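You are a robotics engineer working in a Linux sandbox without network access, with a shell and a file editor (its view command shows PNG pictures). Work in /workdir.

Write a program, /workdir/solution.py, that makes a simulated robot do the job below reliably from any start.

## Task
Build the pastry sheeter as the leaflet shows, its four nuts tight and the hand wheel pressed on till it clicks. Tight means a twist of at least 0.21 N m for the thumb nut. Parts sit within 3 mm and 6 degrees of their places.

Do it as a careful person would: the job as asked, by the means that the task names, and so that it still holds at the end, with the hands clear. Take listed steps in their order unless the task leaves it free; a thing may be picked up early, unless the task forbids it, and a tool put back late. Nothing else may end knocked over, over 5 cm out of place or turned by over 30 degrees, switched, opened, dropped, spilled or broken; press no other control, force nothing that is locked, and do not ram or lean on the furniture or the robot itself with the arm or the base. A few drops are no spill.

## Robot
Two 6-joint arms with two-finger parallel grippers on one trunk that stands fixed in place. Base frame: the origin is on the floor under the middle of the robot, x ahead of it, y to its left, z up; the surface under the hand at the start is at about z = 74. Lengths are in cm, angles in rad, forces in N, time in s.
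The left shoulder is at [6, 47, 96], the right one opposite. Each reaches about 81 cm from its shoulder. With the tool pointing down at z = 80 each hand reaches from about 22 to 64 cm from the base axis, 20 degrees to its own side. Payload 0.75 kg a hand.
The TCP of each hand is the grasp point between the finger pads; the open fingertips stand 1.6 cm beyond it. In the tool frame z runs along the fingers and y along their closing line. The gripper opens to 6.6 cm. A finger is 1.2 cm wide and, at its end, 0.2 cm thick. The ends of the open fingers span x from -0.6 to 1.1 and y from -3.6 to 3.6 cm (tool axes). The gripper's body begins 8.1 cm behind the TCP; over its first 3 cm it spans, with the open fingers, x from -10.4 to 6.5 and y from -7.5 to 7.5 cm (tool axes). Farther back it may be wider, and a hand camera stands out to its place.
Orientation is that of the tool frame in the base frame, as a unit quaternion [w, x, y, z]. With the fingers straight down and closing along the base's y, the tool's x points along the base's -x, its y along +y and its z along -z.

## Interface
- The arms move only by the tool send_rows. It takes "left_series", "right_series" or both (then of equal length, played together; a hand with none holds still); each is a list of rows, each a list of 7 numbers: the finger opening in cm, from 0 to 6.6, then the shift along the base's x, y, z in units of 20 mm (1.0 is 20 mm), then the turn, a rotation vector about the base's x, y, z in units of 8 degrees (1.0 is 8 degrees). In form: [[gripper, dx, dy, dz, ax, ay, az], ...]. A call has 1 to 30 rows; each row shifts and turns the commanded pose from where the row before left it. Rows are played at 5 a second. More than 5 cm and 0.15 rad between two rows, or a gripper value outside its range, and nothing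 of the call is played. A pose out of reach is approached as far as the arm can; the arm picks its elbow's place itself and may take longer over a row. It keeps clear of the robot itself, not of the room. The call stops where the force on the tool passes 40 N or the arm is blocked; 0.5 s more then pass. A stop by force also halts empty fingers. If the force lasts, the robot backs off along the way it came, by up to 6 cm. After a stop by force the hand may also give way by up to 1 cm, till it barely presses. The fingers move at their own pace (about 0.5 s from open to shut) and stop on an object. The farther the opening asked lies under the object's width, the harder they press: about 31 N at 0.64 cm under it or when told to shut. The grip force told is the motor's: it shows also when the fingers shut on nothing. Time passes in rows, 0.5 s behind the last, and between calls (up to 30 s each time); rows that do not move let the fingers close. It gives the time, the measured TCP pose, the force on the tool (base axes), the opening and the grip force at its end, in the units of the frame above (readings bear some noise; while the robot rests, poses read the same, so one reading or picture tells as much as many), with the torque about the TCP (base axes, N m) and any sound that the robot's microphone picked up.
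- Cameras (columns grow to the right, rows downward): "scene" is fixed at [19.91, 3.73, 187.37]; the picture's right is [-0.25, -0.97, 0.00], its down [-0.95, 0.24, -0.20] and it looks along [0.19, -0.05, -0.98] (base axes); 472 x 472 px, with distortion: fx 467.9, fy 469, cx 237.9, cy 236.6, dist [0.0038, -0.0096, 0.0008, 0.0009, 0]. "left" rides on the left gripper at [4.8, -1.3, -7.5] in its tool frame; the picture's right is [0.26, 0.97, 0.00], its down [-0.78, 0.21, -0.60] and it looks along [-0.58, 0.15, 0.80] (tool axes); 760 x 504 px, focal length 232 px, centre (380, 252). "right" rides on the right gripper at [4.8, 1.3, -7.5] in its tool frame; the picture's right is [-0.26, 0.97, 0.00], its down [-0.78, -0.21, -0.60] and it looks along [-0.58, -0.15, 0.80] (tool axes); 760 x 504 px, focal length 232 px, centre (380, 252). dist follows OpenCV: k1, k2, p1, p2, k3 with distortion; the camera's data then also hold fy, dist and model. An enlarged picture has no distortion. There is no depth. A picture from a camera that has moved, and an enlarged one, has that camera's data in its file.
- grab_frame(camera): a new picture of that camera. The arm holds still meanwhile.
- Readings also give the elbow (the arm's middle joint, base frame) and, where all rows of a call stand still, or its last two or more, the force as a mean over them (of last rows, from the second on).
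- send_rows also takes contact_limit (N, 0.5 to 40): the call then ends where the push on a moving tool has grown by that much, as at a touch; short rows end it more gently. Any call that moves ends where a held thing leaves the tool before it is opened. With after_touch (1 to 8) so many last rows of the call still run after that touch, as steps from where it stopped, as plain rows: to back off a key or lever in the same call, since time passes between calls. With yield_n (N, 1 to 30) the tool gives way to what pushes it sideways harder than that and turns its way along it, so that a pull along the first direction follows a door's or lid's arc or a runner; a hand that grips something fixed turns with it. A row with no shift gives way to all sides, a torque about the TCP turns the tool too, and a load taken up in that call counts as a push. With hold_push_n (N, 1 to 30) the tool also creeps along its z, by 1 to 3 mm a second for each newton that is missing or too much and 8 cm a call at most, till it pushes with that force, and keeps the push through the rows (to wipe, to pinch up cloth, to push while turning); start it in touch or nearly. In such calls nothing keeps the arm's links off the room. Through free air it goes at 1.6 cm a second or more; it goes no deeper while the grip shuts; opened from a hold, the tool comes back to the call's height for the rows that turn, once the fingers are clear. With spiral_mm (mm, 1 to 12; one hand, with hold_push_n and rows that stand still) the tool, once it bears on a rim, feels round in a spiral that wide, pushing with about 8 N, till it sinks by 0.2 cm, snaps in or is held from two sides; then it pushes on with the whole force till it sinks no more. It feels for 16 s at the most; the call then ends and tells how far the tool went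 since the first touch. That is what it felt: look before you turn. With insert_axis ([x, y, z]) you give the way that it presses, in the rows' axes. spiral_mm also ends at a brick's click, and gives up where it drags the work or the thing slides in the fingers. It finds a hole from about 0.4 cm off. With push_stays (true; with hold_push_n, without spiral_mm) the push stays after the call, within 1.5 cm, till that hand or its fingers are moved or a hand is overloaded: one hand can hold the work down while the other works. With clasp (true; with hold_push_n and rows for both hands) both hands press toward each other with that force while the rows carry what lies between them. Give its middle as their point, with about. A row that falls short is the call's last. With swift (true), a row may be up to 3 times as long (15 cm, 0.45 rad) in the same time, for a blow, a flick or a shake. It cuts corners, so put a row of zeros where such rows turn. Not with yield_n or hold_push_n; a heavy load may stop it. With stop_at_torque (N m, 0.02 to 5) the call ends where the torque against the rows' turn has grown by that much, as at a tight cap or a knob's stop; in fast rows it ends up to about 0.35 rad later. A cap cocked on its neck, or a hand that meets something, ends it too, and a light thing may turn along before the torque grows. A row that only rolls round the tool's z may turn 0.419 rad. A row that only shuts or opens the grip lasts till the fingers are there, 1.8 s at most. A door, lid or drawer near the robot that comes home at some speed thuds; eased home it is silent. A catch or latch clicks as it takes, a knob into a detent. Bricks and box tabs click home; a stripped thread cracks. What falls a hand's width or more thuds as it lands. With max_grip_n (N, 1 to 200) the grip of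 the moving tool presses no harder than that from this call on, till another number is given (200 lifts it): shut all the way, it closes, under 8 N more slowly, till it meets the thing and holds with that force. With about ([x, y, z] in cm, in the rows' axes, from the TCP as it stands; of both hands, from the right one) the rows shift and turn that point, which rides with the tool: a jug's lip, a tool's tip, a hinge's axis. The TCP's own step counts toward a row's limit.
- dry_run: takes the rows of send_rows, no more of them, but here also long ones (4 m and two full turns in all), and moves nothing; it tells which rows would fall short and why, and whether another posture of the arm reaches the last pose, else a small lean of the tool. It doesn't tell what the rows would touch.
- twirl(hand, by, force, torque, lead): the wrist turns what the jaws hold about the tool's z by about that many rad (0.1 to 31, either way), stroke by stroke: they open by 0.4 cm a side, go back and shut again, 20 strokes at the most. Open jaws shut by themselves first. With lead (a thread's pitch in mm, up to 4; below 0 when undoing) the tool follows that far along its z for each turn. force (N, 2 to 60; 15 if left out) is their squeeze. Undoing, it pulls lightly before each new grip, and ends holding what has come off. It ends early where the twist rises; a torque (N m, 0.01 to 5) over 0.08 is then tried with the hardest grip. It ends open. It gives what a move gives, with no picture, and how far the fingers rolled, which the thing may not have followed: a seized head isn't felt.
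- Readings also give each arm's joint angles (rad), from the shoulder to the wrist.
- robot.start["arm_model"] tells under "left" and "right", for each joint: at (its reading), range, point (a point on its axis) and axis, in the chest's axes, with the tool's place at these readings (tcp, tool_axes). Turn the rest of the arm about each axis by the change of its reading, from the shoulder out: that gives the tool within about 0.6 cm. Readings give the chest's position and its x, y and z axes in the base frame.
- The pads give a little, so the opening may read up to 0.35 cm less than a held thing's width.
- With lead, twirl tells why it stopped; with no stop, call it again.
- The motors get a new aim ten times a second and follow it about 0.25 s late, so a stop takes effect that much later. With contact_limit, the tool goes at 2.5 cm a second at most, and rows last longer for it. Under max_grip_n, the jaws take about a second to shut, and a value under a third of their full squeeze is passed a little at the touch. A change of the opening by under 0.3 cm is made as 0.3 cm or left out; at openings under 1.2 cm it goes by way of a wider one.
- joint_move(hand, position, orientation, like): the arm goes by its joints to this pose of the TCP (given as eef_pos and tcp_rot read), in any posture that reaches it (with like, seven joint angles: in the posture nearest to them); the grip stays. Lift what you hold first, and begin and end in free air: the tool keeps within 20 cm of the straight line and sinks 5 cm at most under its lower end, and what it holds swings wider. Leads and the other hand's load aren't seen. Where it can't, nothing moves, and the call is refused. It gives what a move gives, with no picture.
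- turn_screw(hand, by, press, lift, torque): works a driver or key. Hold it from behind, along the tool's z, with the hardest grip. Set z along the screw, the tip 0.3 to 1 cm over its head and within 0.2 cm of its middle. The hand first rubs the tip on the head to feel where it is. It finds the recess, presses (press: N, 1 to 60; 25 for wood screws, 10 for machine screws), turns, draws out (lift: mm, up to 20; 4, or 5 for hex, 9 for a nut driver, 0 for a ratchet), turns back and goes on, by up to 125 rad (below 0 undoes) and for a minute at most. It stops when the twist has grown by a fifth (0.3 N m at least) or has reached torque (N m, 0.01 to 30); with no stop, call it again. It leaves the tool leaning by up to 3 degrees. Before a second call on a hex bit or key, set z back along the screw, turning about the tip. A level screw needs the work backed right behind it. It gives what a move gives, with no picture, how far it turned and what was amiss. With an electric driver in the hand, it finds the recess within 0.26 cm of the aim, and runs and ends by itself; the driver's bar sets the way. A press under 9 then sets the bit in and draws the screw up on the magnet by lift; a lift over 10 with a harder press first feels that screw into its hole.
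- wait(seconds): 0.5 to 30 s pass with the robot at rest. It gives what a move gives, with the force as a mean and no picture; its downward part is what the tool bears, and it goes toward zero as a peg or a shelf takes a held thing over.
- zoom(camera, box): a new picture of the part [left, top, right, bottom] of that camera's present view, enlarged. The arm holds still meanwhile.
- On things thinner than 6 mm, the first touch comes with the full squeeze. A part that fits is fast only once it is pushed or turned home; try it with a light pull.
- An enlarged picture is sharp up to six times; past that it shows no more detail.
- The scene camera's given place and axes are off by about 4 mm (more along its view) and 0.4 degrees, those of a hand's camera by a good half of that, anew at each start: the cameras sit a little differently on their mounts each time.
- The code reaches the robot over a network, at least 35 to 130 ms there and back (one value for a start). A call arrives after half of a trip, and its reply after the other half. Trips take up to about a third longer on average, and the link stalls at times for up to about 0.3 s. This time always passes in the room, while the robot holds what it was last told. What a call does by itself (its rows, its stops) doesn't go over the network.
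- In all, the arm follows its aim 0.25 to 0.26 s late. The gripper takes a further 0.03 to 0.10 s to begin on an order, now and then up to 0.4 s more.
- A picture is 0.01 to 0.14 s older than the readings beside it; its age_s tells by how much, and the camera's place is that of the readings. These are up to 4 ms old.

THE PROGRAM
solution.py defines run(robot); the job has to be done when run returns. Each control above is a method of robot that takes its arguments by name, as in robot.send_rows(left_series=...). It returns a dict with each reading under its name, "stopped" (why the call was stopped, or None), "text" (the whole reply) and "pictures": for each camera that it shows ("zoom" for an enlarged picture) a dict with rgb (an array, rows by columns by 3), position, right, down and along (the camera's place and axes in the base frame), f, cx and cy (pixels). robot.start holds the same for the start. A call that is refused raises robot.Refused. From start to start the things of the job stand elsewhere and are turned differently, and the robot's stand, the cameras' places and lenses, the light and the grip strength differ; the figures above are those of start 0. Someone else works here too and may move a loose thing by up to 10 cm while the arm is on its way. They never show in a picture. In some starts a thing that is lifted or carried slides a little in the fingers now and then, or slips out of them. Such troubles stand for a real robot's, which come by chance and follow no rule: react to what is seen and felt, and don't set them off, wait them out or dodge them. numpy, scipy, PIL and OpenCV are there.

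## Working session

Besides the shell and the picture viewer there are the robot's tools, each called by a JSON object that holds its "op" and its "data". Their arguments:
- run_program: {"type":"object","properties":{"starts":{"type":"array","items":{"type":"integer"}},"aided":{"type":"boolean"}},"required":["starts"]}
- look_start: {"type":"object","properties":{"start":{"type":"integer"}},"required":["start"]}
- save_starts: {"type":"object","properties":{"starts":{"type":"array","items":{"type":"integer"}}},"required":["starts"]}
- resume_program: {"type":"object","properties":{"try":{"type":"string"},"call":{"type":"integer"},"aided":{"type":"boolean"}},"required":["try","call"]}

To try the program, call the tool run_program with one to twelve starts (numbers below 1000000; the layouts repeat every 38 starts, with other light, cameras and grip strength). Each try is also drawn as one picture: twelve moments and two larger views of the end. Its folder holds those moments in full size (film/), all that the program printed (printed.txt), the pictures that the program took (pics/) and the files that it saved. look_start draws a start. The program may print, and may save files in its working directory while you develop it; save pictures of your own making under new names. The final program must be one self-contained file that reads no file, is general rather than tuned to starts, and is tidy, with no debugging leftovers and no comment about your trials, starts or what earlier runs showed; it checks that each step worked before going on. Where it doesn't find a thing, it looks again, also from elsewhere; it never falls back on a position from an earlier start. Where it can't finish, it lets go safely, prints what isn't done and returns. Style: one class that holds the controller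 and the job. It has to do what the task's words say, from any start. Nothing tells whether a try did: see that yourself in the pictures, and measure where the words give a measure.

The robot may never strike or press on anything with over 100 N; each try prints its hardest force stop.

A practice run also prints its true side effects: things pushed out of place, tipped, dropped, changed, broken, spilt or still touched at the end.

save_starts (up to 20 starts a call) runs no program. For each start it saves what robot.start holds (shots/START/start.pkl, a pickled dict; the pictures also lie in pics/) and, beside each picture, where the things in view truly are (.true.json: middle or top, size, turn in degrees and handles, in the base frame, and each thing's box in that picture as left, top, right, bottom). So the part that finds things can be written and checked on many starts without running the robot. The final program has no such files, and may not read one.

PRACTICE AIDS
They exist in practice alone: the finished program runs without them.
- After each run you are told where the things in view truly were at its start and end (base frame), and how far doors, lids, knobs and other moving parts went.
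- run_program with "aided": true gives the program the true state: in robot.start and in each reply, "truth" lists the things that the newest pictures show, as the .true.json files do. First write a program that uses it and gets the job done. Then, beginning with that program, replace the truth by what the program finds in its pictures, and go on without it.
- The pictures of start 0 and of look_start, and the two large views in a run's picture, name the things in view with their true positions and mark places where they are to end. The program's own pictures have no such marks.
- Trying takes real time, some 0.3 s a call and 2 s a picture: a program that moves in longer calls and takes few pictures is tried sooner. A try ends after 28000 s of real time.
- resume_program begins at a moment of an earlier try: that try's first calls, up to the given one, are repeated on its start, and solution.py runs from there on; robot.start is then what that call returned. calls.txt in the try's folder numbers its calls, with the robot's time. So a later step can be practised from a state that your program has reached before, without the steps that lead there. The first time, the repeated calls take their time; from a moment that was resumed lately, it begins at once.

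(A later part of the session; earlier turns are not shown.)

```bash
cd /workdir && cat src/d_planning.py src/e_motion.py
```

```text
# ---------------------------------------------------------------- choosing grasps

HOPELESS, RELAY = 65.0, 5.0
TAKING, LEAVING, NUT_OPENING = (1.2,), (0.0, 0.6), 4.2
TIGHT, LEAST_TIGHT = 0.30, 0.23  # N m over the twist that the wrist shows when a nut runs free
BULK = np.array([(x, side * y, z) for side in (1, -1) for x, y, z in (
    (-2.8, 7.6, -7.4), (2.5, 7.6, -7.4), (6.4, 2.4, -6.9), (-10.5, 2.3, -9.4), (-11.4, 2.3, -12.3), (0, 3.5, -23.0))])


def strain(hand, tools):
    """What it costs an arm to hold its tool at the poses: stretch, joint limits, lean, and the things round it."""
    joints, stretch = joints_for(hand.side, tools)
    joints = joints - hand.offsets
    room = np.minimum(joints - JOINT_LIMITS[0], JOINT_LIMITS[1] - joints).min(-1)
    bulk = carry(tools, BULK)
    x, _, z = np.moveaxis(bulk, -1, 0)
    beyond = (x - 0.25 * (z - TABLE)).max(-1) - np.maximum(hand.far_edge, tools[..., 0, 3] + 3)
    lean = np.degrees(np.arccos(np.clip(-tools[..., 2, 2], -1, 1)))
    return (np.interp(stretch, (52, 56, 58.3, FULL_STRETCH, 59.4), (0, 0.5, 3, 10, 100))
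            + np.interp(room, (-0.02, 0, 0.2), (100, 3, 0)) + np.interp(beyond, (0, 3, 5), (0, 10, 100))
            + np.interp(z.min(-1) - TABLE, (0.5, 1, 2.5, 6), (100, 8, 2, 0)) + (lean / 35) ** 2
            + np.interp(off_the_robot(bulk).min(-1), (-0.1, 0, 1.5), (100, 2, 0)))


def vantages(hand, target):
    """Tool poses above everything from which a hand's camera sees a point, and the camera's distances from it."""
    towards = np.degrees(np.arctan2(*(target - SHOULDER[hand.side])[1::-1]))
    spots = np.array([shift(*target[:2], z) @ turn(2, towards + side) @ shift(-back, 0, 0) @ turn(2, -side)
                      for z, side, back in product((94, 99), (-50, 0, 50), (0, 7, 14, 21))])
    leans = turn(0, [-25, 0, 25])[:, None, None] @ turn(1, [0, -15, -30])[:, None] @ turn(2, np.arange(0, 360, 30))
    tools = (spots[:, None] @ leans.reshape(-1, 4, 4) @ FINGERS_DOWN).reshape(-1, 4, 4)
    ray = carry(inverse(tools @ hand.mount), target[None])[:, 0]
    good = ((strain(hand, tools) < 3) & (joints_for(hand.side, tools)[1] < 57) & (np.abs(ray[:, 0]) < 0.6 * ray[:, 2])
            & (np.abs(ray[:, 1] + 0.2 * ray[:, 2]) < 0.3 * ray[:, 2]) & (carry(tools, BULK)[..., 2].min(1) > 94))
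    return tools[good], length(ray[good], axis=1)


def crowding(gaps):
    return np.interp(gaps, (0.03, 0.15, 0.5, 1.0), (100, 3, 0.5, 0))


def spread_for(grasp, slack):
    return round(min(grasp.width + slack, WIDEST), 1)


def site(poses, world, slacks, entry=3.0, fall=0.0, way=UP, tilts=0.0, costs=0.0, final=False):
    """Where a part is taken or left: its poses there, their tilts and costs, and the fingers' slacks."""
    return Record(poses=poses, world=world, slacks=slacks, entry=entry, fall=fall, way=way, known={}, final=final,
                  tilts=tilts + np.zeros(len(poses)), costs=costs + tilts / 2)


def site_strain(hand, grasp_poses, place):
    tools = place.poses @ grasp_poses[..., None, :, :]
    return np.maximum(strain(hand, tools), strain(hand, lifted(tools, place.entry + 1, place.way))) + place.costs


def approach(hand, grasp, place):
    """The best way for a hand with a grasp to work at a site: the part's pose, and how early to let go."""
    key = hand.side, grasp.pose.tobytes()
    if key not in place.known:
        best, costs = Record(cost=HOPELESS, pose=None, fall=0.0), site_strain(hand, grasp.pose, place)
        for k in np.argsort(costs)[:8 + len(costs) // 12]:
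            if costs[k] >= best.cost:
                break
            low, high = np.maximum((0, place.fall), 0.045 * place.tilts[k])
            falls = np.linspace(low, high, int((high - low) / 0.3) + 1)
            tools = lifted(place.poses[k] @ grasp.pose, np.r_[falls, high + 1.5, high + 3.5], place.way)
            gaps = np.min([clearance(gripper(spread_for(grasp, slack)), tools, place.world, 1.3)
                           for slack in place.slacks], 0) - np.r_[0 * falls, 0.15, 0.3]
            totals = costs[k] + crowding(np.minimum.accumulate(gaps[::-1])[::-1][:-2]) + 1.5 * falls
            if totals.min() < best.cost:
                best = Record(cost=totals.min(), pose=place.poses[k], fall=falls[totals.argmin()])
        place.known[key] = best
    return place.known[key]


def least(outcomes):
    return min(filter(None, outcomes), key=lambda outcome: outcome.cost, default=None)


def ranked(options, rough, exact):
    """The outcomes of the options from the cheapest up.  An exact cost is never under the rough one."""
    waiting = []
    for k in [*np.argsort(rough)[:np.sum(np.less(rough, HOPELESS))], None]:
        while waiting and waiting[0][0] < (HOPELESS if k is None else rough[k]):
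            yield heapq.heappop(waiting)[2]
        if k is not None:
            outcome = exact(*options[k])
            heapq.heappush(waiting, (outcome.cost, k, outcome))


def cheapest(options, rough, exact, patience=np.inf):
    """The best outcome that turns up before so many workable options have been tried; None if all are hopeless."""
    best, lowest = None, HOPELESS
    for k in np.argsort(rough):
        if rough[k] >= lowest or patience <= 0:
            break
        outcome = exact(*options[k])
        if outcome.cost < lowest:
            best, lowest = outcome, outcome.cost
        patience -= outcome.cost < HOPELESS
    return best


def ways(hand, holds, places, part=None):
    """The ways in which a hand can work at all the sites with one grasp, from the best on."""
    extra = np.array([grasp.cost for grasp in holds]) + (part.doubt if part else 0.0)
    poses = np.reshape([grasp.pose for grasp in holds], (-1, 4, 4))

    def exact(grasp, cost):
        for place in places:
            cost += approach(hand, grasp, place).cost if cost < HOPELESS else 0
        return Record(cost=cost, part=part, hand=hand, grasp=grasp, meeting=None,
                      pose=approach(hand, grasp, places[0]).pose if places else None)

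    return ranked(list(zip(holds, extra)), extra + sum(site_strain(hand, poses, place).min(1) for place in places), exact)


def meeting_in_air(part, giver, give, taker, take, world):
    """A pose in which one hand can hold a part out for the other."""
    aloft = shift(0, 0, 200)
    holding = moved(gripper(spread_for(give, 1.2)), aloft @ give.pose)
    tools = [aloft @ part.alike @ take.pose @ shift(0, 0, -back) for back in (0, 2.5, 5)]
    tools += [lifted(tools[0], back, give.pose[:3, 2]) for back in (2.5, 5)]
    gaps = np.min([clearance(gripper(spread_for(take, 1.2)), poses, holding, 2.0) for poses in tools], 0)
    if gaps.max() < 1.0:
        return None
    turns, gaps = part.alike[gaps >= 1.0], gaps[gaps >= 1.0]
    takes = turns @ take.pose
    tilts = np.array([pointing_down(give.pose[:3, 2] + tool[:3, 2]) for tool in takes])
    spots = np.array([shift(x, y, z) @ turn(2, yaw) for x, y, z, yaw in
                      product((30, 38), (-10, 0, 10), (86, 96), range(0, 360, 20))])
    poses = spots[:, None] @ tilts
    costs = (strain(giver, poses @ give.pose) + strain(taker, poses @ takes) + 3 * (2.0 - gaps)
             + (poses[..., 2, 3] - 86) / 10)

    def exact(k, j):
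        gap = min(clearance(shape, np.array([poses[k, j] @ local]), world)[0] for shape, local in (
            (part.shape, np.eye(4)), (gripper(WIDEST), give.pose), (gripper(WIDEST), takes[j])))
        return Record(cost=costs[k, j] + np.interp(gap, (1, 3), (100, 0)), pose=poses[k, j], taker=taker, take=take,
                      turn=turns[j])

    return cheapest(list(enumerate(costs.argmin(1))), costs.min(1), exact)


def meeting_on_table(part, giver, give, taker, take, world, poses):
    """A free spot at which one hand can set a part down for the other, or for itself."""
    alike = part.alike[part.alike[:, 2, 2] > 0.99][::2 if len(part.alike) > 4 else 1]
    for tools in (give.pose[None], alike @ take.pose):
        slopes = poses[:, 2] @ tools
        poses = poses[((np.abs(slopes[..., 1]) < 0.5) & (slopes[..., 2] < -0.45)).any(0)]
    poses = poses[(strain(giver, poses @ give.pose) < 12) & (length(poses[:, :3, 3] - SHOULDER[taker.side], axis=1) < 72)]
    risks = 6 * (poses[:, 2, 2] < 0.5) + np.maximum(poses[:, 0, 3] - 54, 0) / 2
    costs = risks + strain(giver, poses @ give.pose) + strain(taker, poses[:, None] @ alike @ take.pose).min(1)

    def exact(k):
        way = approach(giver, give, site(poses[k, None], world, LEAVING, fall=0.9 * (part is BED)))
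        onward = approach(taker, take, site(poses[k] @ alike, world, TAKING)).cost if way.pose is not None else 0
        return Record(cost=risks[k] + way.cost + onward, pose=poses[k], fall=way.fall, taker=None)

    some = np.argsort(costs)[:150]
    return cheapest(some[:, None], costs[some], exact, 6)


def best_stroke(hand, nut, world):
    """The arc over which a hand can best turn a nut clockwise, leaning towards its shoulder if it has to.

    The more it leans, the more samples of the twist it takes to tell when the nut is tight.
    """
    best, angles = Record(worth=0.0), np.arange(0, -4 * np.pi, -0.1)
    for lean in (0, -10, 10, -20, 20, -30, 30):
        grasp = turn(1, lean) @ FINGERS_DOWN @ shift(0, 0, -1.1)
        grasp = lifted(grasp, 0.35 - fingertip_level(grasp, 2.7))
        tools = nut @ spin(2, angles) @ grasp
        costs = strain(hand, tools)
        good = (costs < 3.5) & (clearance(gripper(NUT_OPENING), tools, world, 1.0) > 0.15)
        for run in np.split(np.arange(len(angles)), np.flatnonzero(~good)):
            run = run[good[run]]
            worth = len(run) / (3 + costs[run].mean() + abs(lean) / 8) if len(run) > 4 else 0.0
            if worth > best.worth:
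                best = Record(worth=worth, hand=hand, grasp=spin(2, angles[run[0]]) @ grasp, arc=0.1 * (len(run) - 1),
                              samples=1 + abs(lean) // 6)
    return best


class Sheeter:
    """The controller of both arms and the job that they do."""

    def __init__(self, robot):
        self.robot, self.reading = robot, robot.start
        self.hands = [self.new_hand(side) for side in SHOULDER]
        self.base, self.parts, self.stands, self.bare = None, [], [], None
        self.scene_error, self.misses, self.lost = np.eye(4), [], {}
        self.lenses = {camera: Record(focal=picture["f"], centre=np.array([picture["cx"], picture["cy"]]),
                                      size=np.array(picture["rgb"].shape[1::-1]))
                       for camera, picture in robot.start["pictures"].items()}

    def new_hand(self, side):
        hand = Record(side=side, offsets=np.zeros(6), skew=np.eye(4), aim=None, opening=WIDEST, far_edge=FAR_EDGE,
                      way_out=UP, part=None, grasp=None, sightings=[])
        hand.mount = inverse(tool_at(side, self.joints(hand))) @ camera_pose(self.reading["pictures"][side])
        return hand

    # ------------------------------------------------------------ moving

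    def joints(self, hand):
        """The joint angles, made finer by the other readings."""
        side, reading = hand.side, self.reading
        rough = np.delete(reading[side + "_joint angles"], 2) * JOINT_SIGNS[side]
        trials = rough + 1e-5 * np.eye(7, 6, -1)
        elbow, _, tool = arm_frames(side, trials)
        rotation = Rotation.from_quat(np.roll(reading[side + "_tcp_rot"], -1)).as_matrix()
        misfit = np.c_[(tool[:, :3, 3] - reading[side + "_eef_pos"]) / 0.012,
                       (elbow[:, :3, 3] - reading[side + "_elbow"]) / 0.015,
                       (tool[:, :3, :3] - rotation).reshape(7, 9) / 0.0012, (trials - rough) / 0.0008]
        return rough - np.linalg.lstsq((misfit[1:] - misfit[0]).T / 1e-5, misfit[0], rcond=None)[0]

    def tool(self, hand):
        """Where the tool truly is."""
        return tool_at(hand.side, self.joints(hand) + hand.offsets)

    def posture(self, hand, tool, limit=FULL_STRETCH + 0.4):
        return joints_for(hand.side, tool, limit)[0] - hand.offsets

    def width(self, hand):
        return self.reading[hand.side + "_grip_width"]

    def send(self, hand, aims, **options):
        """Command the joint angles, one row each.  A stop raises RuntimeError."""
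        for first in range(0, len(aims), 30):
            batch = np.array([hand.aim, *aims[first:first + 30]])
            tools = tool_at(hand.side, batch)
            steps = [step_between(a, b) for a, b in zip(tools, tools[1:])]
            rows = [np.r_[hand.opening, step[3:] / 2, np.degrees(step[:3]) / 8].tolist() for step in steps]
            self.reading = self.robot.send_rows(**{hand.side + "_series": rows}, **options)
            hand.aim = batch[-1]
            short = re.search(r"short by ([\d.]+) cm and ([\d.]+) rad", self.reading["text"])
            if self.reading["stopped"] or short and float(short[1]) + 8 * float(short[2]) > 0.5:
                hand.aim = self.joints(hand)
                raise RuntimeError(self.reading["stopped"] or f"the {hand.side} arm fell short")

    def seek(self, hand, way, force=6):
        """Press against the way out and feel round in a spiral until the held part sinks."""
        self.reading = self.robot.send_rows(**{hand.side + "_series": [[hand.opening, 0, 0, 0, 0, 0, 0]] * 2},
                                            hold_push_n=force, spiral_mm=4, insert_axis=(-way).tolist())
        hand.aim = self.joints(hand)

    def set_jaws(self, hand, opening, force=200):
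        if opening != hand.opening:
            hand.opening = float(min(opening, WIDEST))
            self.send(hand, [hand.aim] * 2, max_grip_n=force)

    def follow(self, hand, postures, pace=4.0, learn=False, **options):
        """Go through the postures at pace cm a row, leading each joint's command by its friction."""
        here, aims = self.joints(hand), [hand.aim]
        for goal in postures:
            sense = np.sign(goal - here) * (np.abs(goal - here) * JOINT_LEVERS > 0.025)
            here = np.where(sense, goal, here)
            middle, half = joint_play(hand.side, here, hand.part.kind.mass if hand.part else 0.0)
            fine = np.linspace(aims[-1], here + middle + sense * half, 41)
            tools = tool_at(hand.side, fine)
            change = np.abs(fine[1] - fine[0])
            effort = np.maximum.reduce([
                length(np.diff(tools[:, :3, 3], axis=0), axis=1) / pace,
                length(np.diff(tools[:, :3, :3], axis=0), axis=(1, 2)) / np.sqrt(2) / min(0.14, pace / 8),
                change[1:3].max() / np.interp(fine[1:, 2], (0.6, 1.0, 1.4), (0.02, 0.05, 0.15)),
                np.full(40, change.max() / 0.2 + 1e-9)])
            spent = np.r_[0, np.cumsum(effort)]
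            shares = np.interp(np.linspace(0, spent[-1], int(spent[-1]) + 2)[1:], spent, np.linspace(0, 1, 41))
            aims += list(fine[0] + np.outer(shares, fine[-1] - fine[0]))
        self.send(hand, aims[1:] + [aims[-1]], **options)
        if learn:
            hand.aim = hand.aim - 0.6 * np.clip(here - self.joints(hand), -0.5 / JOINT_LEVERS, 0.5 / JOINT_LEVERS)

    def slide(self, hand, goal, pace=1.0, learn=False, **options):
        """Move the tool in a straight line."""
        start = self.tool(hand)
        step = step_between(start, goal)
        count = int(max(length(step[3:]) / pace, length(step[:3]) / 0.1)) + 1
        tools = np.array([nudged(start, step * k / count) for k in range(1, count + 1)])
        self.follow(hand, self.posture(hand, tools), pace * 2.5, learn, **options)

    def settle(self, hand, goal, tolerance=0.08, way=UP):
        """Slide to a pose in free air and correct until the readings agree, across the way above all."""
        for _ in range(5):
            error = step_between(self.tool(hand), goal)
            if max(length(np.cross(error[3:], way)), length(error[3:]) / 2.5, 8 * length(error[:3])) < tolerance:
                break
            self.slide(hand, goal, 0.8, learn=True)

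    def standing(self, stands=True, without=()):
        """Shapes and poses of all that is known to stand on the table."""
        things = [(part.kind.shape, part.pose) for part in self.parts
                  if not self.holder(part) and all(part is not other for other in without)]
        return things + self.stands * stands + ([] if self.base is None else [(BASE.shape, self.base)])

    def world(self, hand=None, without=()):
        """All that stands in the way; for a given hand, the other hand does too."""
        others = [(self.hand_shape(other), self.tool(other)) for other in self.hands if hand and other is not hand]
        return join(sketch(), *(moved(*thing) for thing in self.standing(without=without) + others))

    def holder(self, part):
        return next((hand for hand in self.hands if hand.part is part), None)

    def held_pose(self, hand):
        return self.tool(hand) @ inverse(hand.grasp.pose)

    def hand_shape(self, hand):
        shape = gripper(round(max(hand.opening, self.width(hand)), 1))
        return join(shape, moved(hand.part.kind.shape, inverse(hand.grasp.pose))) if hand.part else shape

    def travel(self, hand, goal, margin=2.0):
        """Go to a tool pose by the lowest way that keeps clear of everything: up, across, and down.

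        A hand that is hemmed in first draws back, along its fingers or towards its shoulder.
        """
        start, shape, world = self.tool(hand), self.hand_shape(hand), self.world(hand)
        ends = clearance(shape, np.array([start, goal]), world, margin)

        def gap(postures):
            tools = tool_at(hand.side, postures + hand.offsets)
            return min(clearance(shape, tools[k:k + 6], world, margin).min() for k in range(0, len(tools), 6))

        def climb(tool, level, back=np.zeros(3)):
            rise = max(level - tool[2, 3] - back[2], 0)
            tools = lifted(tool, np.linspace(0, 1, int(length(back) / 2.5) + 1), back)
            tools = np.r_[tools[:-1], lifted(tools[-1], np.linspace(0, rise, int(np.ceil(rise / 3)) + 1))]
            return self.posture(hand, tools, max(58.0, joints_for(hand.side, tool)[1]))

        best, home = Record(spare=-np.inf), (SHOULDER[hand.side] - start[:3, 3]) * (0.15, 0.15, 0)
        for back, level in product((np.zeros(3), -7 * start[:3, 2], home), (0, 84, 88, 92, 96, 100, 105, 112)):
            up, down = climb(start, level, back), climb(goal, level)
            across = np.linspace(up[-1], down[-1], int((np.abs(up[-1] - down[-1]) * JOINT_LEVERS).sum() / 2.5) + 2)
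            spare = min(gap(across) - 0.9 * margin, gap(up) - 0.7 * ends[0] + 0.3, gap(down) - 0.7 * ends[1] + 0.3)
            if spare > best.spare + 0.05:
                best = Record(spare=spare, legs=(up[1:], across[-1:], down[-2::-1]))
            if spare >= 0 or level == 112 and best.spare > -0.4 * margin:
                break
        if best.spare < 0.2 - 0.9 * margin:
            raise RuntimeError(f"the {hand.side} arm has no clear way")
        for leg in best.legs:
            if len(leg):
                self.follow(hand, leg, 3.5 if hand.part else 4.5)

    def parking(self, hand):
        inward = -np.sign(SHOULDER[hand.side][1])
        return shift(*SHOULDER[hand.side]) @ turn(2, 80 * inward) @ shift(24, 0, 5) @ FINGERS_DOWN

    def park(self, hand):
        """Fold the arm over the robot's own platform, out of the way and out of the picture."""
        if apart(self.tool(hand), self.parking(hand))[0] > 6:
            self.travel(hand, self.parking(hand), 3.0)

    def take_command(self, hand, lowest):
        """Send a hand in free air to a pose near its own, so that its commanded pose is known."""
        tool = self.tool(hand)
        hand.aim = self.posture(hand, lifted(tool, max(lowest - tool[2, 3], 0.5)), 57.0)
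        tool = tool_at(hand.side, hand.aim)
        quaternion = np.roll(Rotation.from_matrix(tool[:3, :3]).as_quat(), 1)
        self.reading = self.robot.joint_move(hand=hand.side, position=tool[:3, 3].tolist(),
                                             orientation=quaternion.tolist())

    def wake(self):
        for hand in self.hands:
            self.take_command(hand, 103.0)
        for hand in self.hands:
            self.park(hand)
```

```bash
cd /workdir && cat src/f_looking.py src/g_choosing.py
```

```text
    # ------------------------------------------------------------ looking

    def zoom(self, camera, centre, half):
        """An enlarged picture round a pixel; half is half its height, and it is kept inside the picture."""
        size = self.lenses[camera].size
        half = size / size[1] * min(half, size[1] / 2)
        centre = np.clip(centre, half, size - half)
        box_corners = np.rint(np.r_[centre - half, centre + half]).astype(int).tolist()
        return self.robot.zoom(camera=camera, box=box_corners)["pictures"]["zoom"]

    def scene_view(self):
        """The work area as one picture, put together from enlarged pieces."""
        whole = self.robot.grab_frame(camera="scene")["pictures"]["scene"]
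        lens, pose = self.lenses["scene"], camera_pose(whole)
        grid = np.array(list(product(*(np.linspace(*span, 30) for span in WORK_AREA), (TABLE,))))
        places = pixels(lens, carry(inverse(pose), grid))
        places = places[((places > 0) & (places < lens.size)).all(1)]
        coarse = cv2.resize(whole["rgb"], None, fx=3, fy=3).astype(np.float32)
        canvas = coarse.copy()
        third = lens.size[1] / 3
        for cell in np.unique(places // third, axis=0):
            piece = self.zoom("scene", (cell + 0.5) * third, third / 2 + 4)
            scale = 3 * lens.focal / piece["f"]
            offset = 3 * lens.centre - 0.5 - scale * (np.array([piece["cx"], piece["cy"]]) - 0.5)
            warp = np.c_[scale * np.eye(2), offset], canvas.shape[1::-1]
            fine = cv2.warpAffine(piece["rgb"].astype(np.float32), *warp)
            covered = cv2.warpAffine(np.ones(piece["rgb"].shape[:2], np.float32), *warp) > 0.999
            canvas[covered] = fine[covered] * np.median((coarse[covered] + 1) / (fine[covered] + 1), 0)
        view = make_view(canvas, 3 * lens.focal, 3 * lens.centre, self.scene_error @ pose)
        view.hand = None
        return view

    def hand_view(self, hand, points=None, margin=1.5):
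        """A picture from a hand's camera, enlarged to the points if any are given."""
        lens = self.lenses[hand.side]
        centre, half = lens.centre, lens.size[1]
        if points is not None:
            local = carry(inverse(self.tool(hand) @ hand.mount @ hand.skew), points)
            pad = margin * lens.focal / np.maximum(local[:, 2:], 3)
            low, high = (np.clip(pixels(lens, local) + sign * pad, 0, lens.size) for sign in (-1, 1))
            centre = (low.min(0) + high.max(0)) / 2
            half = max(90, *((high.max(0) - low.min(0)) / 2 * lens.size[1] / lens.size))
        picture = self.zoom(hand.side, centre, half)
        joints = joints_for(hand.side, camera_pose(picture) @ inverse(hand.mount), 60.5)[0]
        tool = tool_at(hand.side, joints + hand.offsets)
        view = make_view(picture["rgb"], picture["f"], (picture["cx"], picture["cy"]),
                         tool @ hand.mount @ hand.skew)
        view.hand, view.joints, view.tool = hand, joints, tool
        return view

    def aimed_at(self, view, part=None):
        """The view with everything but the given part, or the base, standing in the way."""
        things = [(other.kind.shape, other.pose) for other in self.parts if other is not part and not self.holder(other)]
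        if part is not None and self.base is not None:
            things.append((BASE.shape, self.base))
        for hand in self.hands:
            fingers = gripper(round(self.width(hand), 1))
            if hand is view.hand:
                fingers = sketch(planes=fingers.planes[-4:] - (0, 0, 0, 0.15), bounds=fingers.bounds[-4:])
            things.append((fingers, self.tool(hand)))
            if hand.part and hand.part is not part:
                things.append((hand.part.kind.shape, self.held_pose(hand)))
        view.blockers = join(*(moved(shape, inverse(view.pose) @ pose) for shape, pose in things))
        return view

    def close_view(self, hand, part, margin=1.5):
        return self.aimed_at(self.hand_view(hand, carry(part.pose, part.kind.shape.corners), margin), part)

    def spot(self, view):
        """Add the parts that the view shows and that are not known yet."""
        table, _ = counter_top(view)
        for sought in KINDS[1:]:
            alike = (LONG_ROLLER, SHORT_ROLLER) if sought is SHORT_ROLLER else (sought,)
            wanted = [k for k in alike for _ in range(k.count - sum(part.kind is k for part in self.parts))]
            if not wanted or sought is LONG_ROLLER:
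                continue
            free = ~np.any([footprint(shape, pose) for shape, pose in self.standing(stands=False)], 0)
            self.aimed_at(view, sought)
            stray, places = any(k.name in self.lost for k in wanted), []
            misses = [place for name, place in self.misses if name in [k.name for k in alike]]
            fits = [(upright(found.pose @ inverse(stance), TABLE) @ stance,
                     found.score - 0.15 * sum(length(found.pose[:2, 3] - place) < 2 for place in misses))
                    for stance in sought.stances[:None if stray else 1]
                    for found in find(view, sought, shift(0, 0, TABLE) @ stance, len(wanted) + 2, table, free)]
            for pose, score in sorted(fits, key=lambda both: -both[1]):
                if len(places) < len(wanted) and all(length(pose[:2, 3] - other[:2, 3]) > 2 for other, _ in places):
                    places.append((pose, score))
            if wanted[0] is LONG_ROLLER:
                places = [(max(pose @ turn(2, [0, 180]), key=lambda end: stub_evidence(view, end)), score)
                          for pose, score in places]
                places.sort(key=lambda place: -stub_evidence(view, place[0]))
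            for k, (pose, score) in zip(wanted, places):
                self.note(k, pose, score, stray)

    def note(self, part, pose, score, stray):
        """Add a part to the known ones.  A stray one may lie in any way, and is to be looked at closely."""
        self.parts.append(Record(kind=part, pose=pose, seat=None, fast=False, relays=0, stray=stray, unsure=stray,
                                 doubt=20 * max(0.0, 0.5 - score)))

    def overview(self):
        for hand in self.hands:
            self.park(hand)
        return self.scene_view()

    def find_base(self):
        view = self.overview()
        table, bare = counter_top(view)
        bases = find(view, BASE, shift(0, 0, TABLE), 1, table, np.ones(bare.shape, bool))
        if not bases:
            raise RuntimeError("the base is not to be seen")
        self.base = upright(bases[0].pose, TABLE)

    def survey(self):
        """Look over the whole table, forget the parts that are gone from their places, and find the missing ones."""
        view = self.overview()
        table, _ = counter_top(view)
        for part in [part for part in self.loose() if part.unsure or not part.stray]:
            found = recognise(self.aimed_at(view, part), part.kind, part.pose, table)
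            view.blockers = sketch()
            if found.score < 0.25 and found.seen > 0.6 * len(visible_edges(view, part.kind.shape, part.pose).points):
                self.forget(part)
        self.spot(view)
        self.map_table(view)

    def search(self, sought):
        """If a part of a kind is missing or doubtful, look for it with the hands' cameras, from where it was lost."""
        doubtful = [part for part in self.loose() if part.kind is sought and part.doubt > 2][:1]
        for part in doubtful:
            self.forget(part)
        if sum(part.kind is sought for part in self.parts) == sought.count:
            return
        origin = self.lost.get(sought.name, self.base[:2, 3])
        grid = sorted(product((26, 41, 56), range(-54, 52, 15)), key=lambda place: length(place - origin))
        for rank, place in product((0, 1), [part.pose[:2, 3] for part in doubtful] + [origin] + grid):
            target, half = np.r_[place, TABLE + 2], 10 + sought.shape.bounds[0, 3]
            hand = sorted(self.hands, key=lambda hand: length(target - SHOULDER[hand.side]))[rank]
            if self.look_from_above(hand, target):
                view = self.aimed_at(self.hand_view(hand, target + rectangle((-half, half), (-half, half), 0)), sought)
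                found = make_out(view, sought, target, 9.0, self.world())
                if found.score > 0.5:
                    return self.note(sought, found.pose, found.score, True)
        raise LookupError(f"a {sought.name} is nowhere to be seen")

    def look_from_above(self, hand, target):
        """Bring a hand's camera close over a point; False if the arm cannot."""
        tools, distances = vantages(hand, target)
        if len(tools):
            self.make_room(hand)
            self.travel(hand, tools[np.argmin(distances + strain(hand, tools))], 4.0)
        return len(tools) > 0

    def loose(self):
        return [part for part in self.parts if not (part.seat or self.holder(part))]

    def forget(self, part):
        self.parts = [other for other in self.parts if other is not part]

    def map_table(self, view):
        """Note the stands, and where the table is bare or only hidden by a known part."""
        known = [pose[:2, 3] for _, pose in self.stands]
        self.stands += [(part.kind.stand, part.pose) for part in self.parts if on_stand(part.kind, part.pose)
                        and all(length(part.pose[:2, 3] - place) > 3 for place in known)]
        covered = np.any([footprint(*thing, view.pose[:3, 3]) for thing in self.standing()], 0)
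        bare = counter_top(view)[1] | cv2.dilate(covered.astype(np.uint8), np.ones((13, 13)))
        self.bare = cv2.morphologyEx(bare, cv2.MORPH_CLOSE, np.ones((7, 7))) > 0
        behind = np.abs(GROUND[0, :, 1] - self.base[1, 3]) < 25
        for hand in self.hands:
            hand.far_edge = max(FAR_EDGE, np.percentile((GROUND[..., 0] * self.bare).max(0)[behind], 10) - 2)

    # ------------------------------------------------------------ calibrating

    def lookouts(self, hand, target):
        """The vantages of a point from which a hand learns the most about its arm."""
        tools, distance = vantages(hand, target)
        joints = joints_for(hand.side, tools)[0]
        errors = 1e-3 * np.diag(ARM_ERRORS)
        cameras = tool_at(hand.side, joints[:, None] + errors[:, :6]) @ hand.mount @ [to_pose(e[6:]) for e in errors]
        motions = shift(*-target) @ cameras @ inverse(tools @ hand.mount)[:, None] @ shift(*target)
        effects = 1e3 * np.c_[20 * motions[..., (2, 0, 1), (1, 2, 0)], motions[..., :3, 3]]
        effects = np.concatenate([effects, np.tile(np.eye(6)[2:5], (len(tools), 1, 1))], 1)
        gains = effects @ effects.transpose(0, 2, 1) / (0.03 * (distance / 25) ** 2)[:, None, None] ** 2
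        chosen = []
        for _ in range(5):
            chosen.append(np.argmax(np.linalg.slogdet(np.eye(15) + gains[chosen].sum(0) + gains)[1]))
        return tools[sorted(chosen, key=lambda k: joints[k, 5])]

    def sight_base(self, hand, span, prior):
        """Fit the base in a hand's picture; what the picture says of the camera's place comes with it."""
        view = self.aimed_at(self.hand_view(hand, carry(self.base, BASE.shape.corners), span + 1))
        found = locate(view, BASE.shape, poses_round(self.base, (0, -4, 4) if span > 2 else (0,)), span, prior)
        found.view, found.seen_as = view, inverse(view.pose) @ found.pose
        return found

    def adjust(self):
        """Find the joint offsets, the cameras' skew and the base's place that explain all sightings best."""
        floor = inverse(doubt(0.06, 0.03))
        sightings = [(k, hand, found, np.linalg.cholesky(inverse(inverse(found.weight) + floor)).T)
                     for k, hand in enumerate(self.hands) for found in hand.sightings]

        def unpack(x):
            return x[:24].reshape(2, 12) * ARM_ERRORS, nudged(self.base, np.r_[0, 0, x[24] / 10, x[25:], 0])

        def misfit(x):
            arms, base = unpack(x)
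            errors = [root @ step_between(base, tool_at(hand.side, found.view.joints + arms[k, :6]) @ hand.mount
                                          @ to_pose(arms[k, 6:]) @ found.seen_as) for k, hand, found, root in sightings]
            return np.r_[np.ravel(errors), x[:24], x[24:] / 3]

        solution = least_squares(misfit, np.zeros(27), loss="soft_l1", f_scale=2.0)
        arms, self.base = unpack(solution.x)
        for hand, arm in zip(self.hands, arms):
            hand.offsets, hand.skew = arm[:6], to_pose(arm[6:])
        return np.sqrt((solution.fun[:-27].reshape(-1, 6) ** 2).mean(1))

    def calibrate(self):
        """Let each arm look at the base from several postures, and learn where its tool truly is."""
        first_guess = self.base
        for hand in self.hands:
            hand.sightings = []
        for hand in sorted(self.hands, key=lambda hand: length(self.base[:3, 3] - SHOULDER[hand.side])):
            for tool in self.lookouts(hand, self.base[:3, 3] + 4 * UP):
                self.travel(hand, tool, 4.0)
                found = self.sight_base(hand, 5.0 if len(hand.sightings) < 2 else 2.0, doubt(5, 3))
                if found.score > 0.3:
                    hand.sightings.append(found)
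                    misfits = self.adjust()
            self.park(hand)
            if len(hand.sightings) < 3 or np.median(misfits) > 3:
                raise RuntimeError("the sightings of the base do not agree")
        self.scene_error = shift(*(self.base - first_guess)[:3, 3]) @ self.scene_error
        self.base = max(self.base @ turn(2, [0, 180]), key=self.base_evidence)
        for hand in self.hands:
            hand.sightings = []

    def base_evidence(self, base):
        fits = (fit(found.view, BASE.shape, found.pose @ inverse(self.base) @ base, doubt(0.3, 0.1), (3,))
                for hand in self.hands for found in hand.sightings)
        return sum(found.score for found in fits)

    # ------------------------------------------------------------ choosing

    def seat_site(self, seat, world):
        way = self.base[:3, :3] @ seat.way
        return site(self.base @ seat.poses, world, LEAVING, seat.entry, seat.fall, way, seat.tilts, final=True)

    def free_spots(self, part, stance):
        """Poses in which a kind of part would have room on the bare table."""
        free = self.bare.copy()
        for shape, pose in self.standing():
            free[footprint(shape, pose)] = False
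        room = CELL * cv2.distanceTransform(np.pad(free, 1).astype(np.uint8), cv2.DIST_L2, 5)[1:-1, 1:-1]
        spots = np.array([shift(x, y, TABLE) for x, y in GROUND[::8, ::8][room[::8, ::8] > 1.5]]).reshape(-1, 1, 4, 4)
        stances = stance @ part.alike[::len(part.alike) // 4 or 1] if abs(stance[2, 2]) < 0.5 else stance[None]
        poses = (spots @ turn(2, np.arange(0, 360, 30)) @ stances[:, None, None]).reshape(-1, 4, 4)
        return poses[room[cell_of(carry(poses, filled(part.shape)))].min(1) > 0.7]

    def resting_site(self, part):
        """Some free places on the table for a part; the more central and the nearer to upright, the better."""
        hand, poses, costs = self.holder(part), [], []
        for stance in part.kind.stances[bool(part.kind.stand):]:
            spots, same = self.free_spots(part.kind, stance), stance @ part.kind.alike
            awkward = np.maximum(24 - length(spots[:, :2, 3] - self.base[:2, 3], axis=1), 0)
            awkward += strain(hand, spots @ hand.grasp.pose) if hand else 0
            for y in (-28, 0, 28):
                near = spots[np.argsort(length(spots[:, :2, 3] - (35, y), axis=1) + 2 * awkward)[:40]]
                poses += list(near)
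                costs += list(np.abs(near[:, 1, 3]) / 10 + 15 * (1 - stance[2, 2]) - 10 * np.abs(same[:, 2, 0]).max())
        if not poses:
            raise RuntimeError(f"there is no room for the {part.kind.name}")
        return site(np.array(poses), self.world(), LEAVING, fall=1.5, costs=np.array(costs))

    def picks(self, part, world, count, goal=None):
        """For each hand, the best few ways to take a part, or to go on holding it; with a goal, to leave it there."""
        holder = self.holder(part)
        holds = [holder.grasp] if holder else part.kind.grasps + (part.kind.rescues if part.stray else [])
        places = [] if holder else [site(part.pose @ part.kind.alike, world, TAKING)]
        if goal:
            holds, places = [grasp for grasp in holds if grasp.final or not goal.final], places + [goal]
        return [way for hand in ([holder] if holder else self.hands)
                for way in islice(ways(hand, holds, places, part), count)]

    def machine_before(self, seat):
        """The machine as it will stand when a seat is to be filled."""
        earlier = SEATS[:[other is seat for other in SEATS].index(True)]
        return join(moved(BASE.shape, self.base), *(moved(s.kind.shape, self.base @ s.pose) for s in earlier))

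    def plan(self, parts, seat, ahead=False):
        """The best way to bring one of the parts to its seat: a pick, and a meeting if one grasp will not do.

        With ahead, the seat's turn has not come, and the part is only to be laid ready for it.
        """
        goal = self.seat_site(seat, self.machine_before(seat) if ahead else self.world(without=parts))
        world = self.world()
        later = join(world, goal.world) if ahead else world
        best = least(way for part in parts * (not ahead) for way in self.picks(part, world, 1, goal))
        limit = best.cost - 1 - 2 * RELAY * best.part.relays if best else HOPELESS
        if limit < RELAY:
            return best

        def relayed(pick, take):
            both = seat.kind, pick.hand, pick.grasp, take.hand, take.grasp, later
            meeting = meeting_on_table(*both, spots) if take.grasp.sink or not seat.kind.stand else None
            if not (meeting or ahead or take.grasp.sink or take.hand is pick.hand):
                meeting = meeting_in_air(*both)
            cost = pick.cost + RELAY + take.cost + (meeting.cost / 2 if meeting else HOPELESS)
            return Record(**{**vars(pick), "meeting": meeting, "cost": cost})

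        stances = seat.kind.stances[bool(seat.kind.stand):][:None if parts[0].stray and seat.kind is not WHEEL else 1]
        spots = np.concatenate([self.free_spots(seat.kind, stance) for stance in stances])
        count = None if seat.kind.stand else 40 if parts[0].stray else 20
        holds = [grasp for grasp in seat.kind.grasps if grasp.final]
        pairs = [(pick, take) for pick, take in product(
            [pick for part in parts for pick in self.picks(part, world, count)],
            [take for hand in self.hands for take in islice(ways(hand, holds, [goal]), count)])
            if pick.cost + RELAY + take.cost < limit]
        other = cheapest(pairs, [pick.cost + RELAY + take.cost for pick, take in pairs], relayed, 6)
        return other if other and other.cost < limit + 1 else best

    def pick_cost(self, part, world):
        return min((way.cost for way in self.picks(part, world, 1)), default=HOPELESS)
```

```bash
cd /workdir && cat src/h_job.py
```

```text
    # ------------------------------------------------------------ handling a part

    def make_room(self, hand):
        for other in self.hands:
            if other is not hand and not other.part:
                self.park(other)

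    def lose(self, part, why):
        """Forget a part that is not where it should be."""
        self.misses.append((part.kind.name, part.pose[:2, 3]))
        if not part.unsure or part.kind.name not in self.lost:
            self.lost[part.kind.name] = part.pose[:2, 3]
        self.forget(part)
        raise RuntimeError(f"the {part.kind.name} {why}")

    def sight(self, hand, part, span):
        """Measure a part that rests, or that the other hand holds, from close by."""
        view, shape = self.close_view(hand, part, span + 0.7), part.kind.shape
        if self.holder(part):
            found = locate(view, shape, part.pose[None], span, doubt(2, 0.4))
            if found.score < 0.3:
                raise RuntimeError(f"the {part.kind.name} is not to be seen in the other hand")
        else:
            headings = (0,) if span < 2 else range(0, 360, 12) if part.kind is WHEEL else (0, -6, 6)
            found = locate(view, shape, poses_round(part.pose, headings), span, ANYHOW if part.stray else LEVEL)
            if span > 2 and (part.unsure or found.score < 0.48):
                other = make_out(view, part.kind, carry(part.pose, shape.bounds[:1, :3])[0], 3.0,
                                 self.world(without=[part]))
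                if other.score > max(found.score + 0.04, 0.48):
                    found, part.stray = other, True
            if found.score < 0.4:
                self.lose(part, "is not where it was")
        part.pose = min(found.pose @ part.kind.alike, key=lambda pose: apart(pose, part.pose)[1])
        part.unsure, part.doubt = False, 0.0

    def grips(self, hand, grasp):
        return abs(self.width(hand) - grasp.width) < (0.6 if grasp.square is None else 1.6) and self.width(hand) > 0.5

    def feel(self, hand):
        """Measure how the part lies in the fingers."""
        part, grasp = hand.part, hand.grasp
        if not self.grips(hand, grasp):
            raise RuntimeError(f"the {part.kind.name} is not in the fingers")
        part.pose = self.held_pose(hand)
        for span, tilts in ((0.9, [0, -7, 7]), (2.5, range(-35, 36, 7))):
            view = self.close_view(hand, part, span + 0.6)
            if grasp.square is None:
                poses = view.tool @ shift(*PAD) @ turn(1, tilts) @ shift(*-PAD) @ inverse(grasp.pose)
                prior = doubt((0.8, 6, 0.8), (0.6, 0.1, 0.6), view.tool)
            else:
                poses, prior = view.tool @ inverse(np.array([grasp.pose, grasp.square])), doubt(10, 0.6)
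            found = locate(view, part.kind.shape, poses, span, prior, view.tool[:3, ::2].T)
            if found.score > (0.45 if span < 1 else 0.3):
                hand.grasp = Record(**{**vars(grasp), "pose": inverse(found.pose) @ view.tool, "cost": 0.0})
                part.pose = found.pose
                return
        raise RuntimeError(f"the {part.kind.name} lies oddly in the fingers")

    def pick(self, hand, part, pose, grasp):
        """Take a part from where it rests, or from the other hand; pose is the one that the grasp refers to.

        If the part lies otherwise than was thought, it is left for a new choice of grasp.
        """
        part.pose, giver = pose, self.holder(part)
        way = -(pose @ grasp.pose)[:3, 2] if giver else UP
        self.make_room(hand)
        self.set_jaws(hand, spread_for(grasp, 1.2))
        self.travel(hand, lifted(pose @ grasp.pose, 5.0, way))
        hand.way_out = way
        self.sight(hand, part, 1.0 if giver else 3.0)
        if not giver and (np.array(apart(pose, part.pose)) > (1.5, 8)).any():
            return
        self.slide(hand, lifted(part.pose @ grasp.pose, 2.6, way), learn=True)
        self.sight(hand, part, 0.6)
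        tool = part.pose @ grasp.pose
        self.settle(hand, lifted(tool, 2.0, way), 0.12, way)
        self.slide(hand, lifted(tool, 0.5, way))
        if apart(self.tool(hand), tool)[0] > 1.1:
            raise RuntimeError(f"the fingers do not get round the {part.kind.name}")
        self.settle(hand, tool, 0.1, way)
        if grasp.sink:
            self.slide(hand, lifted(tool, -grasp.sink))
        self.set_jaws(hand, 0.0)
        if not self.grips(hand, grasp):
            self.set_jaws(hand, spread_for(grasp, 1.2))
            if not giver:
                self.lose(part, "was not between the fingers")
            raise RuntimeError(f"the fingers missed the {part.kind.name}")
        hand.part, hand.grasp = part, Record(**{**vars(grasp), "pose": inverse(part.pose) @ self.tool(hand)})
        hand.way_out = UP
        if giver:
            self.let_go(giver, -self.tool(giver)[:3, 2], 5.0, 1.2)
        else:
            self.slide(hand, lifted(self.tool(hand), 3.0), 1.5)
        self.feel(hand)

    def let_go(self, hand, way, rise, slack):
        tool, grasp = self.tool(hand), hand.grasp
        hand.part = hand.grasp = None
        self.set_jaws(hand, spread_for(grasp, slack))
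        self.slide(hand, lifted(tool, rise, way), 1.5)

    def set_down(self, hand, spot, measure=True):
        """Put the held part on the table."""
        self.make_room(hand)
        part, pose = hand.part, spot.pose
        self.travel(hand, lifted(pose @ hand.grasp.pose, 3.0))
        if measure:
            self.feel(hand)
        tool = lifted(pose @ hand.grasp.pose, max(spot.fall - 0.3, 0))
        self.slide(hand, lifted(tool, 0.6), learn=measure)
        self.slide(hand, lifted(tool, 0.05))
        part.pose, part.unsure = pose, not (measure and hand.grasp.final)
        part.stray = part.unsure or pose[2, 2] < 0.9
        part.relays += 1
        self.let_go(hand, UP, 4.0, 0.6)

    def put_away(self, hand, measure=True):
        """Put the held part on the table, as upright as its grasp allows."""
        way = approach(hand, hand.grasp, self.resting_site(hand.part))
        if way.pose is None:
            raise RuntimeError(f"the {hand.part.kind.name} cannot be put down")
        self.set_down(hand, way, measure)

    def hand_over(self, hand, meeting):
        self.make_room(hand)
        self.travel(hand, meeting.pose @ hand.grasp.pose)
        self.feel(hand)
        hand.part.relays += 1
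        self.pick(meeting.taker, hand.part, hand.part.pose @ meeting.turn, meeting.take)

    # ------------------------------------------------------------ mounting a part

    def line_up(self, hand, seat):
        """Bring the held part to just before its seat; returns the tool's pose for the part seated, and the fall."""
        self.make_room(hand)
        place = self.seat_site(seat, self.world())
        way = approach(hand, hand.grasp, place)
        local = inverse(self.base) @ way.pose
        self.travel(hand, lifted(way.pose @ hand.grasp.pose, seat.entry + 1.5, place.way))
        hand.way_out = place.way
        for _ in range(3):
            base = self.sight_base(hand, 0.3, doubt((0.05, 0.05, 0.06), 0.025))
            if base.score < 0.2 and base.seen > 100:
                raise RuntimeError("the base is not where it was")
            self.feel(hand)
            tool = base.pose @ local @ hand.grasp.pose
            error = step_between(self.tool(hand), tool)
            self.slide(hand, lifted(tool, seat.entry + 0.8, place.way), learn=True)
            if length(np.cross(error[3:], place.way)) < 0.4 and length(error[:3]) < 0.04:
                break
        self.settle(hand, lifted(tool, seat.entry + 0.25, place.way), way=place.way)
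        return tool, way.fall

    def height_over(self, hand, tool):
        return (self.tool(hand) - tool)[:3, 3] @ hand.way_out

    def lower(self, hand, tool, seat, end):
        """Move the held part along its pins to a height over its seat, feeling for the holes where it bears.

        A part that had to be felt in, or that is small enough to give way in the fingers, is then looked at.
        """
        part, seated, searches = hand.part, tool @ inverse(hand.grasp.pose), 0
        while self.height_over(hand, tool) > end + 0.2:
            height = self.height_over(hand, tool)
            goal = max(height - (0.9 if height > seat.entry - 2 else 2.5), end - 0.1)
            self.slide(hand, lifted(tool, goal), 0.6)
            if self.height_over(hand, tool) > goal + 0.3:
                if self.height_over(hand, tool) < min(end + 0.8, seat.fall + 0.3):
                    break
                if searches == 3:
                    raise RuntimeError(f"the {part.kind.name} does not go on")
                self.seek(hand, UP)
                searches += 1
        if searches or part.kind is NUT:
            self.feel(hand)
            miss = step_between(seated, part.pose)
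            if length(miss[3:5]) > (0.25 if part.kind is NUT else 0.45) or miss[5] > max(seat.entry - 0.25, 0.35):
                raise RuntimeError(f"the {part.kind.name} has missed its pins")

    def insert(self, hand, seat):
        """Lower the held part over its pins, and let go.  If it slips out just there, it may still be seated."""
        part, pose = hand.part, self.base @ seat.pose
        try:
            tool, fall = self.line_up(hand, seat)
            self.lower(hand, tool, seat, fall)
        except RuntimeError:
            if self.width(hand) > 0.5 or length((self.held_pose(hand) - pose)[:2, 3]) > 0.7:
                raise
        rise = max(4.0, seat.entry + 1 + (pose - self.held_pose(hand))[2, 3])
        part.pose, part.seat = pose, seat
        self.let_go(hand, UP, rise, 0.6)
        self.check_seated(hand, part)

    def press_on(self, hand, seat):
        """Push the held wheel onto the axle until it clicks, and try it with a light pull."""
        wheel = hand.part
        tool, _ = self.line_up(hand, seat)
        self.slide(hand, lifted(tool, seat.entry - 0.3, hand.way_out), 0.6)
        for force in (10, 20, 26, 30):
            self.seek(hand, hand.way_out, force)
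            if re.search(r"heard:.*(snap|click)", self.reading["text"]):
                break
        else:
            raise RuntimeError("the hand wheel does not click")
        self.slide(hand, lifted(self.tool(hand), np.clip(-self.height_over(hand, tool), 0.1, 0.3), hand.way_out))
        self.feel(hand)
        wheel.seat, wheel.fast = seat, True
        self.let_go(hand, -self.tool(hand)[:3, 2], 4.0, 0.6)

    def check_seated(self, hand, part):
        """A part that stayed above its seat counts as loose again, where it is."""
        heights = np.arange(0, part.seat.entry + 0.5, 0.5)
        poses = lifted(part.pose, heights, self.base[:3, :3] @ part.seat.way)
        view = self.aimed_at(self.hand_view(hand, carry(poses[[0, -1]], part.kind.shape.corners).reshape(-1, 3)), part)
        found = locate(view, part.kind.shape, poses, 0.3, doubt(3, 0.4))
        if found.score < 0.3:
            self.lose(part, "is not on its seat")
        if found.pose[2, 3] - part.pose[2, 3] > 0.25 or (np.array(apart(found.pose, part.pose)) > (0.45, 5)).any():
            part.pose, part.seat, part.stray = found.pose, None, True

    def mount(self, seat):
        """Bring a part to its seat, by way of another grasp if need be."""
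        for _ in range(10):
            if self.part_on(seat):
                return
            held = [hand.part for hand in self.hands if hand.part]
            if not held:
                self.search(seat.kind)
            parts = [part for part in self.loose() if part.kind is seat.kind]
            parts = held or [part for part in parts if part.stray] or parts
            plan = self.plan(parts, seat) if parts[0].kind is seat.kind else None
            if plan is None and not held and parts[0].relays < 5:
                plan = least(self.picks(parts[0], self.world(), 1, self.resting_site(parts[0])))
            if plan is None and held:
                self.put_away(self.holder(held[0]))
            elif plan is None:
                self.lose(parts[0], "is out of reach")
            elif not held:
                self.pick(plan.hand, plan.part, plan.pose, plan.grasp)
            elif plan.meeting and plan.meeting.taker:
                self.hand_over(plan.hand, plan.meeting)
            elif plan.meeting:
                self.set_down(plan.hand, plan.meeting)
            elif seat.kind is WHEEL:
                self.press_on(plan.hand, seat)
            else:
                self.insert(plan.hand, seat)
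        raise RuntimeError(f"the {seat.kind.name} does not get to its place")

    def fetch_ahead(self):
        """Bring nearer the parts that the growing machine would put out of reach."""
        for part in self.loose():
            seat = [seat for seat in SEATS if seat.kind is part.kind][-1]
            if part.kind.stand or self.pick_cost(part, self.machine_before(seat)) <= self.pick_cost(part, self.world()) + 4:
                continue
            for _ in range(4):
                plan = self.plan([part], seat, ahead=True)
                if plan and self.holder(part):
                    self.set_down(plan.hand, plan.meeting)
                    break
                if plan:
                    self.pick(plan.hand, part, plan.pose, plan.grasp)
            if self.holder(part):
                self.put_away(self.holder(part))

    # ------------------------------------------------------------ tightening a nut

    def thread_left(self, hand, nut):
        """Measure a nut on its post; returns how far it has still to go."""
        foot = self.base @ lifted(nut.seat.pose, -THREAD_LENGTH)
        found = locate(self.close_view(hand, nut), NUT.shape, lifted(foot, np.arange(0, 1.5, 0.3)), 0.3,
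                       doubt((3, 3, 20), (0.1, 0.1, 1)))
        if found.score < 0.3:
            self.lose(nut, "is not on its post")
        nut.pose = shift(*found.pose[:2, 3], max(found.pose[2, 3], foot[2, 3]))
        return nut.pose[2, 3] - foot[2, 3]

    def swing(self, stroke, nut, start, end):
        """Move the hand about the nut's axis between two angles of a stroke, following the thread."""
        angles = np.linspace(start, end, int(abs(end - start) / 0.28) + 2)[1:]
        tools = nut.pose @ spin(2, -angles) @ stroke.grasp
        tools[:, 2, 3] -= PITCH * angles / (2 * np.pi)
        self.follow(stroke.hand, self.posture(stroke.hand, tools))

    def screw(self, stroke, nut, twists, step):
        """Turn the gripped nut through a stroke, noting the twists, until it is tight or the fingers slip on it.

        Returns the angle and the highest twist that was reached, over the wrist's own friction.
        """
        hand, angle, peak = stroke.hand, 0.0, 0.0
        while angle < stroke.arc and peak < TIGHT:
            idle = np.clip(np.median(twists[:20]), 0.02, 0.12)
            goal = min(angle + (0.1 if max(twists[-3:]) > idle + 0.12 else step), stroke.arc)
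            self.swing(stroke, nut, angle, goal)
            angle, tool = goal, self.tool(hand)
            twists.append(tool[:3, 2] @ self.reading[hand.side + "_wrist_torque"] / tool[2, 2])
            peak = max(peak, np.mean(twists[-stroke.samples:]) - idle)
            if length((tool @ inverse(stroke.grasp) - nut.pose)[:2, 3]) > 0.4:
                break
        return angle, peak

    def tighten(self, nut):
        """Run a nut down its thread, stroke by stroke, until it is tight."""
        foot = shift(*nut.pose[:2, 3], TABLE + THREAD_FOOT)
        nut.pose, twists = lifted(foot, THREAD_LENGTH), [0.08]
        world = self.world(without=[nut])
        stroke = max((best_stroke(hand, foot, world) for hand in self.hands), key=lambda stroke: stroke.worth)
        if not stroke.worth:
            raise RuntimeError("no hand can turn the nut")
        hand, near_misses = stroke.hand, 0
        self.make_room(hand)
        self.set_jaws(hand, NUT_OPENING)
        self.travel(hand, lifted(nut.pose @ stroke.grasp, 3.0))
        left = self.thread_left(hand, nut)
        self.settle(hand, lifted(nut.pose @ stroke.grasp, 1.8), 0.15)
        for _ in range(int(70 / stroke.arc)):
            self.settle(hand, nut.pose @ stroke.grasp, 0.12)
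            self.set_jaws(hand, 0.0, 32)
            angle, peak = self.screw(stroke, nut, twists, 1.1 if left > 0.36 else 0.4)
            self.set_jaws(hand, NUT_OPENING)
            left = self.thread_left(hand, nut)
            near_misses += peak > LEAST_TIGHT and left < 0.28
            if left < 0.28 and (peak >= TIGHT or near_misses >= 3):
                nut.fast = True
                self.slide(hand, lifted(self.tool(hand), 4.0), 1.5)
                return
            self.swing(stroke, nut, angle, 0.0)
        raise RuntimeError("a thumb nut does not get tight")

    # ------------------------------------------------------------ the job

    def recover(self):
        """Draw the hands back, take stock of what they hold, and look at everything again."""
        for hand in self.hands:
            if hand.part and self.width(hand) < 0.5:
                self.lost[hand.part.kind.name] = self.held_pose(hand)[:2, 3]
                self.forget(hand.part)
                hand.part = hand.grasp = None
            if not (hand.part or hand.opening):
                self.set_jaws(hand, self.width(hand) + 1.2)
        for hand in sorted(self.hands, key=lambda hand: bool(hand.part)):
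            if self.tool(hand)[2, 3] < 98:
                self.slide(hand, lifted(self.tool(hand), 4.0, hand.way_out))
            hand.way_out = UP
        for hand in self.hands:
            try:
                if hand.part:
                    self.feel(hand)
            except RuntimeError:
                self.put_away(hand, measure=False)
        self.survey()
        for hand in self.hands:
            self.take_command(hand, TABLE)

    def persist(self, step, *arguments):
        """Do a step, and try again after each trouble."""
        for attempt in range(10):
            try:
                if attempt:
                    self.recover()
                return step(*arguments)
            except RuntimeError as trouble:
                reason = trouble
                print("trouble:", reason)
        raise RuntimeError(reason)

    def part_on(self, seat):
        return next((part for part in self.parts if part.seat is seat), None)

    def complete(self, seat):
        self.mount(seat)
        if seat.kind is NUT and not self.part_on(seat).fast:
            self.tighten(self.part_on(seat))

    def get_ready(self):
        self.wake()
        self.find_base()
        self.calibrate()
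        self.survey()

    def assemble(self):
        for seat in SEATS:
            self.persist(self.complete, seat)
        for hand in self.hands:
            self.persist(self.park, hand)
```

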